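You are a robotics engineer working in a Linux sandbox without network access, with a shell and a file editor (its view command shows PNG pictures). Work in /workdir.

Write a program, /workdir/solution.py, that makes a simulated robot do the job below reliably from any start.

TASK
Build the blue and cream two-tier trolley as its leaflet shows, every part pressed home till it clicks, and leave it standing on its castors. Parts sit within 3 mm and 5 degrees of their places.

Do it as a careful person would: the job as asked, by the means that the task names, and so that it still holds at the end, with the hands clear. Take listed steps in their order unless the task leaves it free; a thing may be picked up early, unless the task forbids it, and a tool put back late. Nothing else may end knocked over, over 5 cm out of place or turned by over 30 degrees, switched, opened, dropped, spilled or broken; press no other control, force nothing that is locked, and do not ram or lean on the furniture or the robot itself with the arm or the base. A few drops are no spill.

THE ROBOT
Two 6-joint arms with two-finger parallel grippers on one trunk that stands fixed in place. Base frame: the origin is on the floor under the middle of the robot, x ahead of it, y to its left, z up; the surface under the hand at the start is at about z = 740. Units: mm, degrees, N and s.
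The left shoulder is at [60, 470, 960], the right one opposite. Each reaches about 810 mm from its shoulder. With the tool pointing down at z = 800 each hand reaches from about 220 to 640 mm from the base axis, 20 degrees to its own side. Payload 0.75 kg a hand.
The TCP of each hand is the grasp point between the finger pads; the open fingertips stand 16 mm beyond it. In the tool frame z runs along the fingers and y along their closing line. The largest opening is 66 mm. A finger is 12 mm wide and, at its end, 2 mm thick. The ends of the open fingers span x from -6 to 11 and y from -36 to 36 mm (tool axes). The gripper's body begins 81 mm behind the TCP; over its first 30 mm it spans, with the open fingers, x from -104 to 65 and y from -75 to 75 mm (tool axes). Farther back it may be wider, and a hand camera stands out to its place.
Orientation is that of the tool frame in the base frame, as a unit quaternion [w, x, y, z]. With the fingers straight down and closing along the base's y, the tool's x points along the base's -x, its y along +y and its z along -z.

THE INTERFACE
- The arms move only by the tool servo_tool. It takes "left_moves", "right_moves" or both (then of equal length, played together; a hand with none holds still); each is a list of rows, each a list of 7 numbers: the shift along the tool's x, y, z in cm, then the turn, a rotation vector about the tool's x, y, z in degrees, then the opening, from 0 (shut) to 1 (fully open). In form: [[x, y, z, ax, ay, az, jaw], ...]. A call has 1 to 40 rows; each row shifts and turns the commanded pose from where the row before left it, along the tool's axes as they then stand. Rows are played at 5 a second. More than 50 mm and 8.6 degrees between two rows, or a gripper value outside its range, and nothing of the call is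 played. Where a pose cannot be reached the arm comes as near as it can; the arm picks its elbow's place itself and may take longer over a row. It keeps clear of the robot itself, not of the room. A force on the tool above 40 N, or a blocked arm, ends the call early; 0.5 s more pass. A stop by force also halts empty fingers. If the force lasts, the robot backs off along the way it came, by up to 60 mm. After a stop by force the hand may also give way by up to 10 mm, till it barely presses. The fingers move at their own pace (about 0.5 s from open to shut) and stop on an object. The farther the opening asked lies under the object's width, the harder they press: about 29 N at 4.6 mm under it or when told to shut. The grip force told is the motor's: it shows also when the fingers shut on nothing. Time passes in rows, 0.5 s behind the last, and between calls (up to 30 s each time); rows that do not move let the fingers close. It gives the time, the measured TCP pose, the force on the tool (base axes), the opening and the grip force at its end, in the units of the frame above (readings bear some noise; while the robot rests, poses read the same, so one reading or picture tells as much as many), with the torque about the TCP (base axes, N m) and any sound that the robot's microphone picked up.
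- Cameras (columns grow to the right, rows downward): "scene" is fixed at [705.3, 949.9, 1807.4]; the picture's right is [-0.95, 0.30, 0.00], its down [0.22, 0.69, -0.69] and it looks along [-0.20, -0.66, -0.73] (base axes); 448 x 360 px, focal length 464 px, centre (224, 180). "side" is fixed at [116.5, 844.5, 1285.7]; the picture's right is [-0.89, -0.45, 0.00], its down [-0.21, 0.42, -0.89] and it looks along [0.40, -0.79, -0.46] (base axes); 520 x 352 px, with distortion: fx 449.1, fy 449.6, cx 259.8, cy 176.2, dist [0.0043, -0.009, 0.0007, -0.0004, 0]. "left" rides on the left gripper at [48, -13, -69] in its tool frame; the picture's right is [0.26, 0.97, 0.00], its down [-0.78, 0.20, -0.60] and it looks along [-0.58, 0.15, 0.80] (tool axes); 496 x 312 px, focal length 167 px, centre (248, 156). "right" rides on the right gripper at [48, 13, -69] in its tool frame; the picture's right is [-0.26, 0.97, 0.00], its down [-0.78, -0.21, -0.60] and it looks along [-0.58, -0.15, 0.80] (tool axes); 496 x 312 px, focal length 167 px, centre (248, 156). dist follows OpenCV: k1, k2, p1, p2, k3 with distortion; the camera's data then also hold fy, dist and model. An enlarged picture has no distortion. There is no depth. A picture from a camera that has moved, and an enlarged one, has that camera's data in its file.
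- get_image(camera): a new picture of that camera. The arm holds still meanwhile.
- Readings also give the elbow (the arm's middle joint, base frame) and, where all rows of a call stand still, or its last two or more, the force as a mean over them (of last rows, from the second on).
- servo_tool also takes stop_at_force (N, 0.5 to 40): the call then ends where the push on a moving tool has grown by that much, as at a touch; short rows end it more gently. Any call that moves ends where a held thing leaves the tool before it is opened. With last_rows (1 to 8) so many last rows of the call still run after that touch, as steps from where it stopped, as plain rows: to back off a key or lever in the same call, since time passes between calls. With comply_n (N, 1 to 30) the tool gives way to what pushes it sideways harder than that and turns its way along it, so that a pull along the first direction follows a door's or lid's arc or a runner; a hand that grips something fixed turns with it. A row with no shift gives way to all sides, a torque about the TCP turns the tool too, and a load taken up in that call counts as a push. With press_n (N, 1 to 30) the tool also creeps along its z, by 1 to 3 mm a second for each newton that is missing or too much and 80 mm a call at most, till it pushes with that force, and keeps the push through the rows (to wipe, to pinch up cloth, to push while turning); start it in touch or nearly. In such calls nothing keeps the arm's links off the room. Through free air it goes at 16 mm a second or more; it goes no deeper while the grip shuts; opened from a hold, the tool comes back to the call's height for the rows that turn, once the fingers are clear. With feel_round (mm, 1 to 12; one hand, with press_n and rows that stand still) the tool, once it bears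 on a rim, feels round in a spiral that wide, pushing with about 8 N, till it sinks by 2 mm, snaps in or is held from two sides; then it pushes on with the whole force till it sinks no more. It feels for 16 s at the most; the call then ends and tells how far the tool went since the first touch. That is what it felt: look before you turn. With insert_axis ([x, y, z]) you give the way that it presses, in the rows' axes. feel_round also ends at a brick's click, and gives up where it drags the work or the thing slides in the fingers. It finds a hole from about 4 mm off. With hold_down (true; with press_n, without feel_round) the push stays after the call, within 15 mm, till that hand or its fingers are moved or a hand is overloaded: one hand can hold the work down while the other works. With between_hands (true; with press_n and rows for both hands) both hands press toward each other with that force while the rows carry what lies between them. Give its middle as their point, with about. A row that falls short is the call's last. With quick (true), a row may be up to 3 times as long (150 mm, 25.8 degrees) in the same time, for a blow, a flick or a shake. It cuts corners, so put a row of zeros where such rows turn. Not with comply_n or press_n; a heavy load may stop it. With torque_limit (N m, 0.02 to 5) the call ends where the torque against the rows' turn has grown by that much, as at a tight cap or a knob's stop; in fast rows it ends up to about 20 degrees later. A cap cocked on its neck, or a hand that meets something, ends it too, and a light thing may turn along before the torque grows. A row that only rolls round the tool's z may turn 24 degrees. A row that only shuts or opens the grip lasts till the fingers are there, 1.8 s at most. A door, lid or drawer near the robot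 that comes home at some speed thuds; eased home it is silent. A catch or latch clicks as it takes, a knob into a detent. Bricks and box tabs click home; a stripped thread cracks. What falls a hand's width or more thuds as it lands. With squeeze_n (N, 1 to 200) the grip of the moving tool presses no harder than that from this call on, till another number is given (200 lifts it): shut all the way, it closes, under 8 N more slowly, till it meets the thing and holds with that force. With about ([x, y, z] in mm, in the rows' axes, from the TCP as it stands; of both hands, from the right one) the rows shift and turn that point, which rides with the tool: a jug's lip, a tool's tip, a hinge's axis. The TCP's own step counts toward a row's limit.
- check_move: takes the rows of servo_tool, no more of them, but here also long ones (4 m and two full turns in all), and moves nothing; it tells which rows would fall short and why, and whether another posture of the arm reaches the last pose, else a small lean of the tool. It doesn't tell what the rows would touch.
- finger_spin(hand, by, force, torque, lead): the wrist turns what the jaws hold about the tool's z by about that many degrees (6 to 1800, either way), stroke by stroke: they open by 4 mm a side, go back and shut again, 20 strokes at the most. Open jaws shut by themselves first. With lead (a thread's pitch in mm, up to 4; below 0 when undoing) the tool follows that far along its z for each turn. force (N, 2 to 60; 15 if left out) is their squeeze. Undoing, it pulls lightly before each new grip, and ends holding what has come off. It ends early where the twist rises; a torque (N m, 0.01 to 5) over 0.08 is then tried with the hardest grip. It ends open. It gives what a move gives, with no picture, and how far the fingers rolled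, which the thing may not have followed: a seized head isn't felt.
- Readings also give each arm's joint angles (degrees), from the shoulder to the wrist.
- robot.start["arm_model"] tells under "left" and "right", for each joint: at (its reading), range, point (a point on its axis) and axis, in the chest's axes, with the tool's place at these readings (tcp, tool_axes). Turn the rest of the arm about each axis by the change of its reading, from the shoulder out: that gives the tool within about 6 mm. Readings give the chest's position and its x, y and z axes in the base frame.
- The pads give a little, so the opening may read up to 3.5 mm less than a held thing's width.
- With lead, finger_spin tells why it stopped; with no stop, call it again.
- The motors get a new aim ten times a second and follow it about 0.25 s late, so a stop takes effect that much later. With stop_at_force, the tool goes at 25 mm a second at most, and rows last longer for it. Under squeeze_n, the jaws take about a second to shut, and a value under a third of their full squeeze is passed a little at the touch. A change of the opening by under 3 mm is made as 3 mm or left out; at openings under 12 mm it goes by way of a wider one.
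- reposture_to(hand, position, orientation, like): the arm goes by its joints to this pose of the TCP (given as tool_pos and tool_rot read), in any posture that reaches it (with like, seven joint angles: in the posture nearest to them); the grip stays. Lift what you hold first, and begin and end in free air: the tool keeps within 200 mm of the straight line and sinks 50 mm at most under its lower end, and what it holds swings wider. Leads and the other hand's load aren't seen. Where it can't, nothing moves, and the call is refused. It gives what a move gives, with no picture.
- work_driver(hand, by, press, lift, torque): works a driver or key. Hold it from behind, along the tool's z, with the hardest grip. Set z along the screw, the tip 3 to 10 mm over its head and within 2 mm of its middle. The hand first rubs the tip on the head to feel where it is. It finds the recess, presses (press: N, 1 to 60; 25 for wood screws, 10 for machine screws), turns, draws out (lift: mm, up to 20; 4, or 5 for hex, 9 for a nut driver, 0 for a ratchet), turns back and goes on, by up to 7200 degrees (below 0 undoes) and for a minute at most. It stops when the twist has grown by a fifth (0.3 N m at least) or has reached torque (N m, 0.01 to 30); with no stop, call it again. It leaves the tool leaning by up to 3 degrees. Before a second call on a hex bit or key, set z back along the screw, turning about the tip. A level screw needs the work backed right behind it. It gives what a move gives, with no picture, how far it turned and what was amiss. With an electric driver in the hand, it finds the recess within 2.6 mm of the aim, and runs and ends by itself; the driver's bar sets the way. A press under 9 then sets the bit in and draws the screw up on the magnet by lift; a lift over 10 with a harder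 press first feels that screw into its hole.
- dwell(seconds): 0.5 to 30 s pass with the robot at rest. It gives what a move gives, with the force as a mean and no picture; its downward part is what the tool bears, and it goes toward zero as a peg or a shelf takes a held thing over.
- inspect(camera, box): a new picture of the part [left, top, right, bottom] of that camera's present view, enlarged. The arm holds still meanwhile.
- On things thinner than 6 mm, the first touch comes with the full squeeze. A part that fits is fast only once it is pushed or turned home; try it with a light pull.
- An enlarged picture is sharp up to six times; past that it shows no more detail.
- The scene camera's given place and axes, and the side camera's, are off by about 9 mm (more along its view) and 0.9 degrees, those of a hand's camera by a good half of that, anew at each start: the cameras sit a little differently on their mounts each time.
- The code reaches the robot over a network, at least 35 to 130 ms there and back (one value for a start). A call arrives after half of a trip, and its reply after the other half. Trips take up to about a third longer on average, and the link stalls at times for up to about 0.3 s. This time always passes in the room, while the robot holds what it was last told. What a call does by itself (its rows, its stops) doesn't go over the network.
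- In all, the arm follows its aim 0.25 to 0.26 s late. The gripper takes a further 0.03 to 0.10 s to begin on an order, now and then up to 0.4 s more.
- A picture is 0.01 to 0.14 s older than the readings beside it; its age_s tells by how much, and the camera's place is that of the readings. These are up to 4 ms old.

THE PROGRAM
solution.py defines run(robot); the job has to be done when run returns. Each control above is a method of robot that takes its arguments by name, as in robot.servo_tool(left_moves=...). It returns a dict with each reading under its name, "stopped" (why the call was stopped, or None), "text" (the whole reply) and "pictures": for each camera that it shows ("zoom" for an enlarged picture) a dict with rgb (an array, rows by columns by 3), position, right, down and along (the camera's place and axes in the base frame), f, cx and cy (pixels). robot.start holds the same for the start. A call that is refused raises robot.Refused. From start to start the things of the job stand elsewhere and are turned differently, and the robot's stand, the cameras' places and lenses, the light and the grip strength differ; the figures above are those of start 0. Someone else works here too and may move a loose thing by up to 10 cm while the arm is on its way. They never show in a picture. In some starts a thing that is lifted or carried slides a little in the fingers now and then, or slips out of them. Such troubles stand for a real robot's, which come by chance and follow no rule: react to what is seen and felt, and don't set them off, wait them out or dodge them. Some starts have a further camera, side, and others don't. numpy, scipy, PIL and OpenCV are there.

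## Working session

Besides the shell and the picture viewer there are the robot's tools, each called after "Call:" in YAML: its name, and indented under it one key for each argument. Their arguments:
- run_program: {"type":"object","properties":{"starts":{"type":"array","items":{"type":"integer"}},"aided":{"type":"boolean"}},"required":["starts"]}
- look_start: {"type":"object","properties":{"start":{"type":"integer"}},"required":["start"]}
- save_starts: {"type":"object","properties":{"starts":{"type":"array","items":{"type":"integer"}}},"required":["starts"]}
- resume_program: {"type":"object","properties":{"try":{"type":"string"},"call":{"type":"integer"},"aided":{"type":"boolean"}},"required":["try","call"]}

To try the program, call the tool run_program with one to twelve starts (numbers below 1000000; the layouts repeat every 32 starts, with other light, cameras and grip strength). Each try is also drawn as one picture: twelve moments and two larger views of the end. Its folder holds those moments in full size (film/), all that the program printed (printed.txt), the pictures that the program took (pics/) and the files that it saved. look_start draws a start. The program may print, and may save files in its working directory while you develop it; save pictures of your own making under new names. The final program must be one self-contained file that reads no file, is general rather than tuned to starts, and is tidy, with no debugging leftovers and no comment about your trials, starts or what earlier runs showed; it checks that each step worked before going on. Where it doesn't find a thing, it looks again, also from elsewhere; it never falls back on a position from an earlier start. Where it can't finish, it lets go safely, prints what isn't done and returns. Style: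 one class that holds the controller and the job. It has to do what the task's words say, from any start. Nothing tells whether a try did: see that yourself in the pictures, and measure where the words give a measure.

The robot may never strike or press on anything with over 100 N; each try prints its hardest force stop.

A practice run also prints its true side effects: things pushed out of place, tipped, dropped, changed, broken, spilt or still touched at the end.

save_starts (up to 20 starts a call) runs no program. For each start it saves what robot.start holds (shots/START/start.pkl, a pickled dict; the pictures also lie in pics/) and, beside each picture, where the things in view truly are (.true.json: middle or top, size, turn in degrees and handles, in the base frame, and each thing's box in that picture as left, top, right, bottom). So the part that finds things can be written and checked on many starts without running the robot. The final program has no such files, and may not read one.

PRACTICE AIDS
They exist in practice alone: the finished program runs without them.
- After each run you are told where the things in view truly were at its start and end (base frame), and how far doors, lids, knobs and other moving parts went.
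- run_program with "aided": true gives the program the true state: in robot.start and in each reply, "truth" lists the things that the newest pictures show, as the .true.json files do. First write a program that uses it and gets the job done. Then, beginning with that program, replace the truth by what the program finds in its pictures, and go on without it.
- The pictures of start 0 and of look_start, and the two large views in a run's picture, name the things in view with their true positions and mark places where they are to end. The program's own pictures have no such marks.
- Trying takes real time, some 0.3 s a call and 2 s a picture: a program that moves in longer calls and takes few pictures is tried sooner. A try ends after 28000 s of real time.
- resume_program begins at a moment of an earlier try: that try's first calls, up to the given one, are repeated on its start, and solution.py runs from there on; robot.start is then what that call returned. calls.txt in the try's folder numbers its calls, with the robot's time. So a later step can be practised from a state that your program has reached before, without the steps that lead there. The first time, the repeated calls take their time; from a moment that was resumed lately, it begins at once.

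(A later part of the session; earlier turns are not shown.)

View /workdir/tmp/o.png

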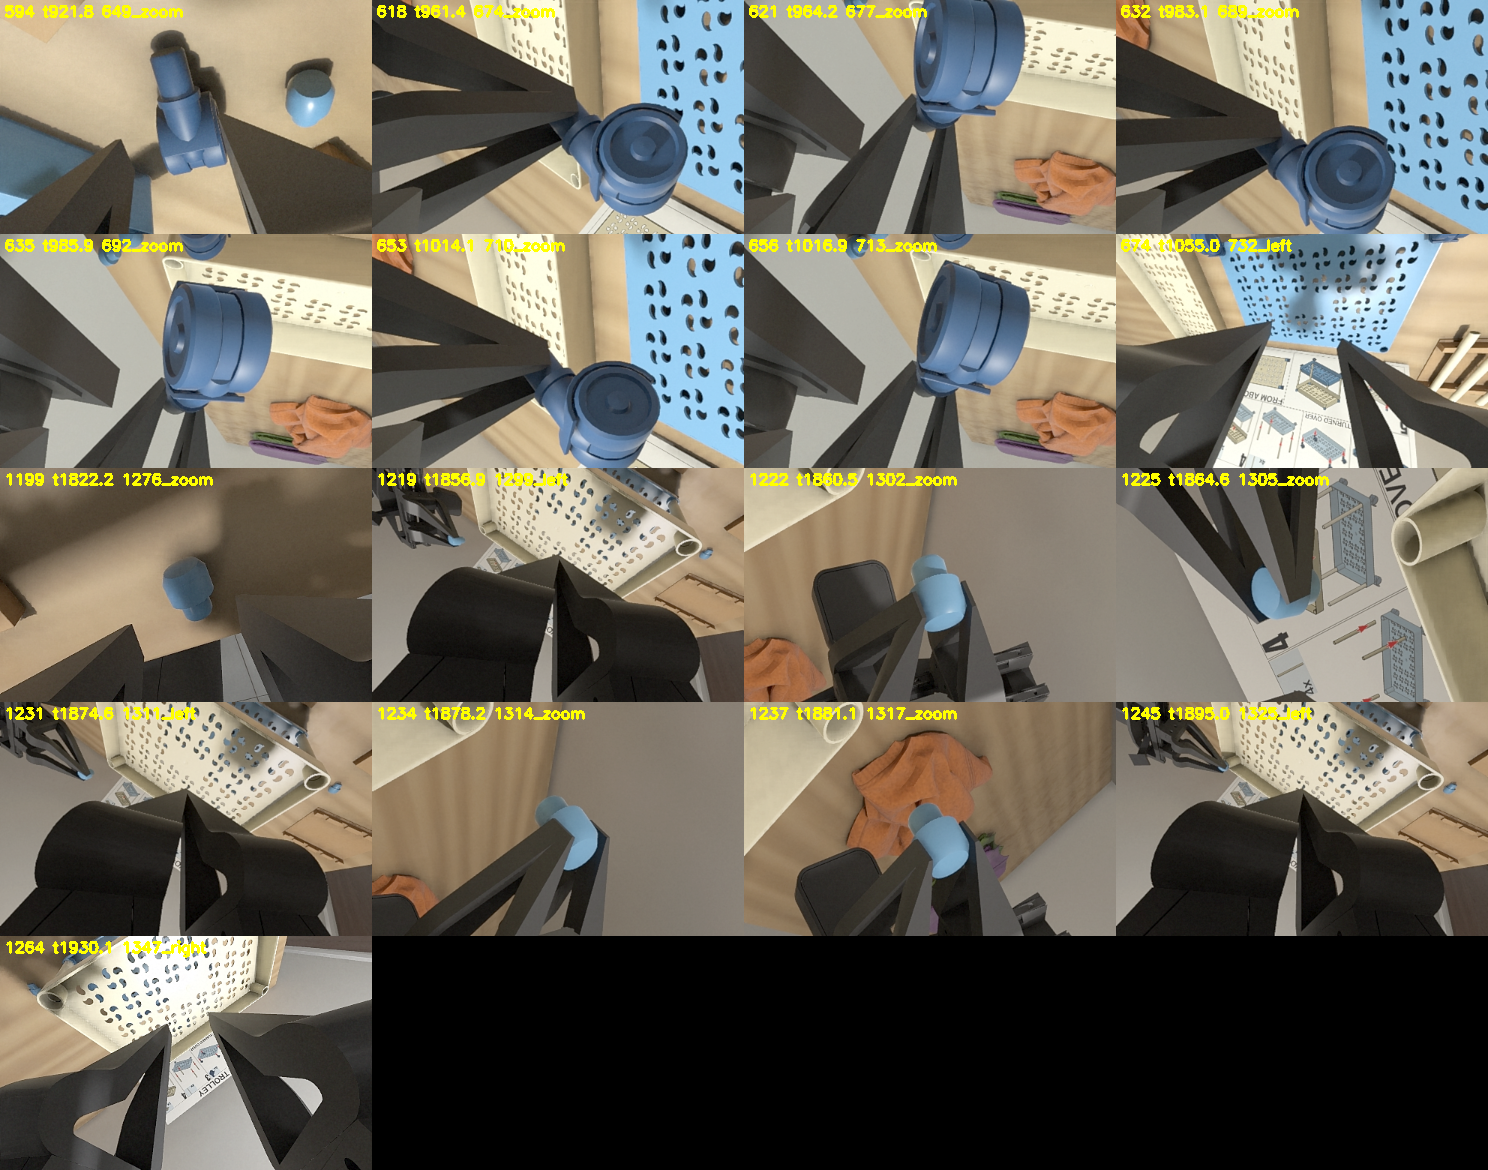

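```bash
cd /workdir && cmp solution.py runs/082_start245/solution.py && echo identical; grep -nEi "open\(|pickle|truth|self\.note|self\.mark|trial|debug|start [0-9]|earlier run|/workdir" solution.py; grep -c "^class " solution.py; grep -n "#" solution.py | grep -v "# ---" | cut -c1-170
```

```text
identical
1
133:SAG = np.array([0, 0.158, 0.17, 1.3, 1.1, 0])            # degrees per N m of own weight
134:GIVE = np.array([1.33, 0.21, 0.23, 3.0, 1.3, 3.0])       # degrees per N m of load
135:FRICTION = np.array([0.22, 0.25, 0.27, 0.1, 0.07, 0.26])  # degrees by which a joint trails,
136:DRAG = np.array([0, 0.064, 0.055, 0, 0, 0])               # and how many more per N m
137:STILL = np.array([0.015, 0.015, 0.025, 0.03, 0.02, 0.1])  # steps too small to turn a joint round for
138:REACH = 596.0  # of the wrist
141:PLATFORM = (410, 2000, 1690)  # what the arms stand on, as a box round the origin
253:# A tray's frame lies in the middle of its underside: x along it, z toward its rim.
256:FLOOR = 2.5  # where the pattern seems to lie when it is seen from the open side
383:# A part's frame lies at the end that goes into a socket, z along the part. A castor's wheel
384:# trails toward x and turns about y. Shapes are lists of convex pieces.
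402:RESTS = {  # the ways in which a part comes to lie, the usual one first
405:BLOCKS = {"cap strip": (50, (200, 44, 14)), "castor block": (60, (236, 56, 22))}  # hole pitch, size
406:FAINT = 0.3  # the sharpness of an edge that is barely to be seen
408:FINGER = ((18, -4, 11, 4), (-30, -20, 21, 24), (-50, -26, 33, 31), (-75, -32, 33, 38))  # z, x range, thickness
409:CALIBRATION_VIEWS = (  # yaw, tilt and roll of the left tool, and the camera's distance
699:PAD = np.array([3.5, 0, 16])  # the middle of the fingertips' edge, in the tool's axes
700:HOLDS = {  # the opening for each hold, and the widths that it may read
704:GENTLE = {"disc": 9, "lump": 9}  # the squeeze for holds from which a part might shoot out
706:LOADS = {  # spheres (x, y, z, radius) that cover what a hand carries
711:LYING = {"castor": (25, -31, -15), "cap": (22, 25, 0), "tube": (95, 10, -35)}  # half length; a grip's pitch and place
712:DROPS = np.array([0, 4, 8, 16, 32])  # from how high a part may be let go
714:ENTERED = {"castor": 6.5, "cap": 4.5, "tube": 4.5}  # the depth that shows a peg to be in its socket
715:FIRM_HOOK = np.array([  # a peg's way into a socket: ahead, up, its lean, and the force
718:LIGHT_HOOK = np.array([  # the same for a trolley that rolls away
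725:TUBE_TOP = TRAY[2] - SEAT["tube"] + TUBE_LENGTH  # above the blue tray's underside
727:FITTED = {  # the tray that takes each kind of part, and the height and size of a box round the fitted part
865:        self.front, self.left, self.spots = None, None, None  # the table's edges, and places well within them
866:        self.relays, self.awkward = [], []  # where parts were laid down, and where they could not be reached
867:        self.misses = []  # where a hold failed, and which
868:        self.lay_bys = []  # where the trolley has been rolled to look under it
1196:        sight = R @ unit([26, -6 * SIDE[hand], 16] - arm.eye[:3, 3])  # past the fingertips
1640:            if box_distance(self.solids["blue"], point) < 25:  # it may be the edge of the tray, if that has moved
1760:        if then is not None and hold == "cap":  # level fingers would land on the rim before the cap is home
1800:        view.evidence[view.covered], view.covered = 0.35, view.covered & False  # what is hidden is taken on trust
1861:        if not self.holds(hand) or self.width(hand) < self.width(OTHER[hand]) - 1:  # it has caught only a tube's flank
2366:            giver.inside = giver.inside @ turn(2, heading(giver.inside[1, :3]) - 90)  # rolled as track_tube gives it
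2563:                lacking = isinstance(trouble, LookupError)  # a part is missing or out of reach
```

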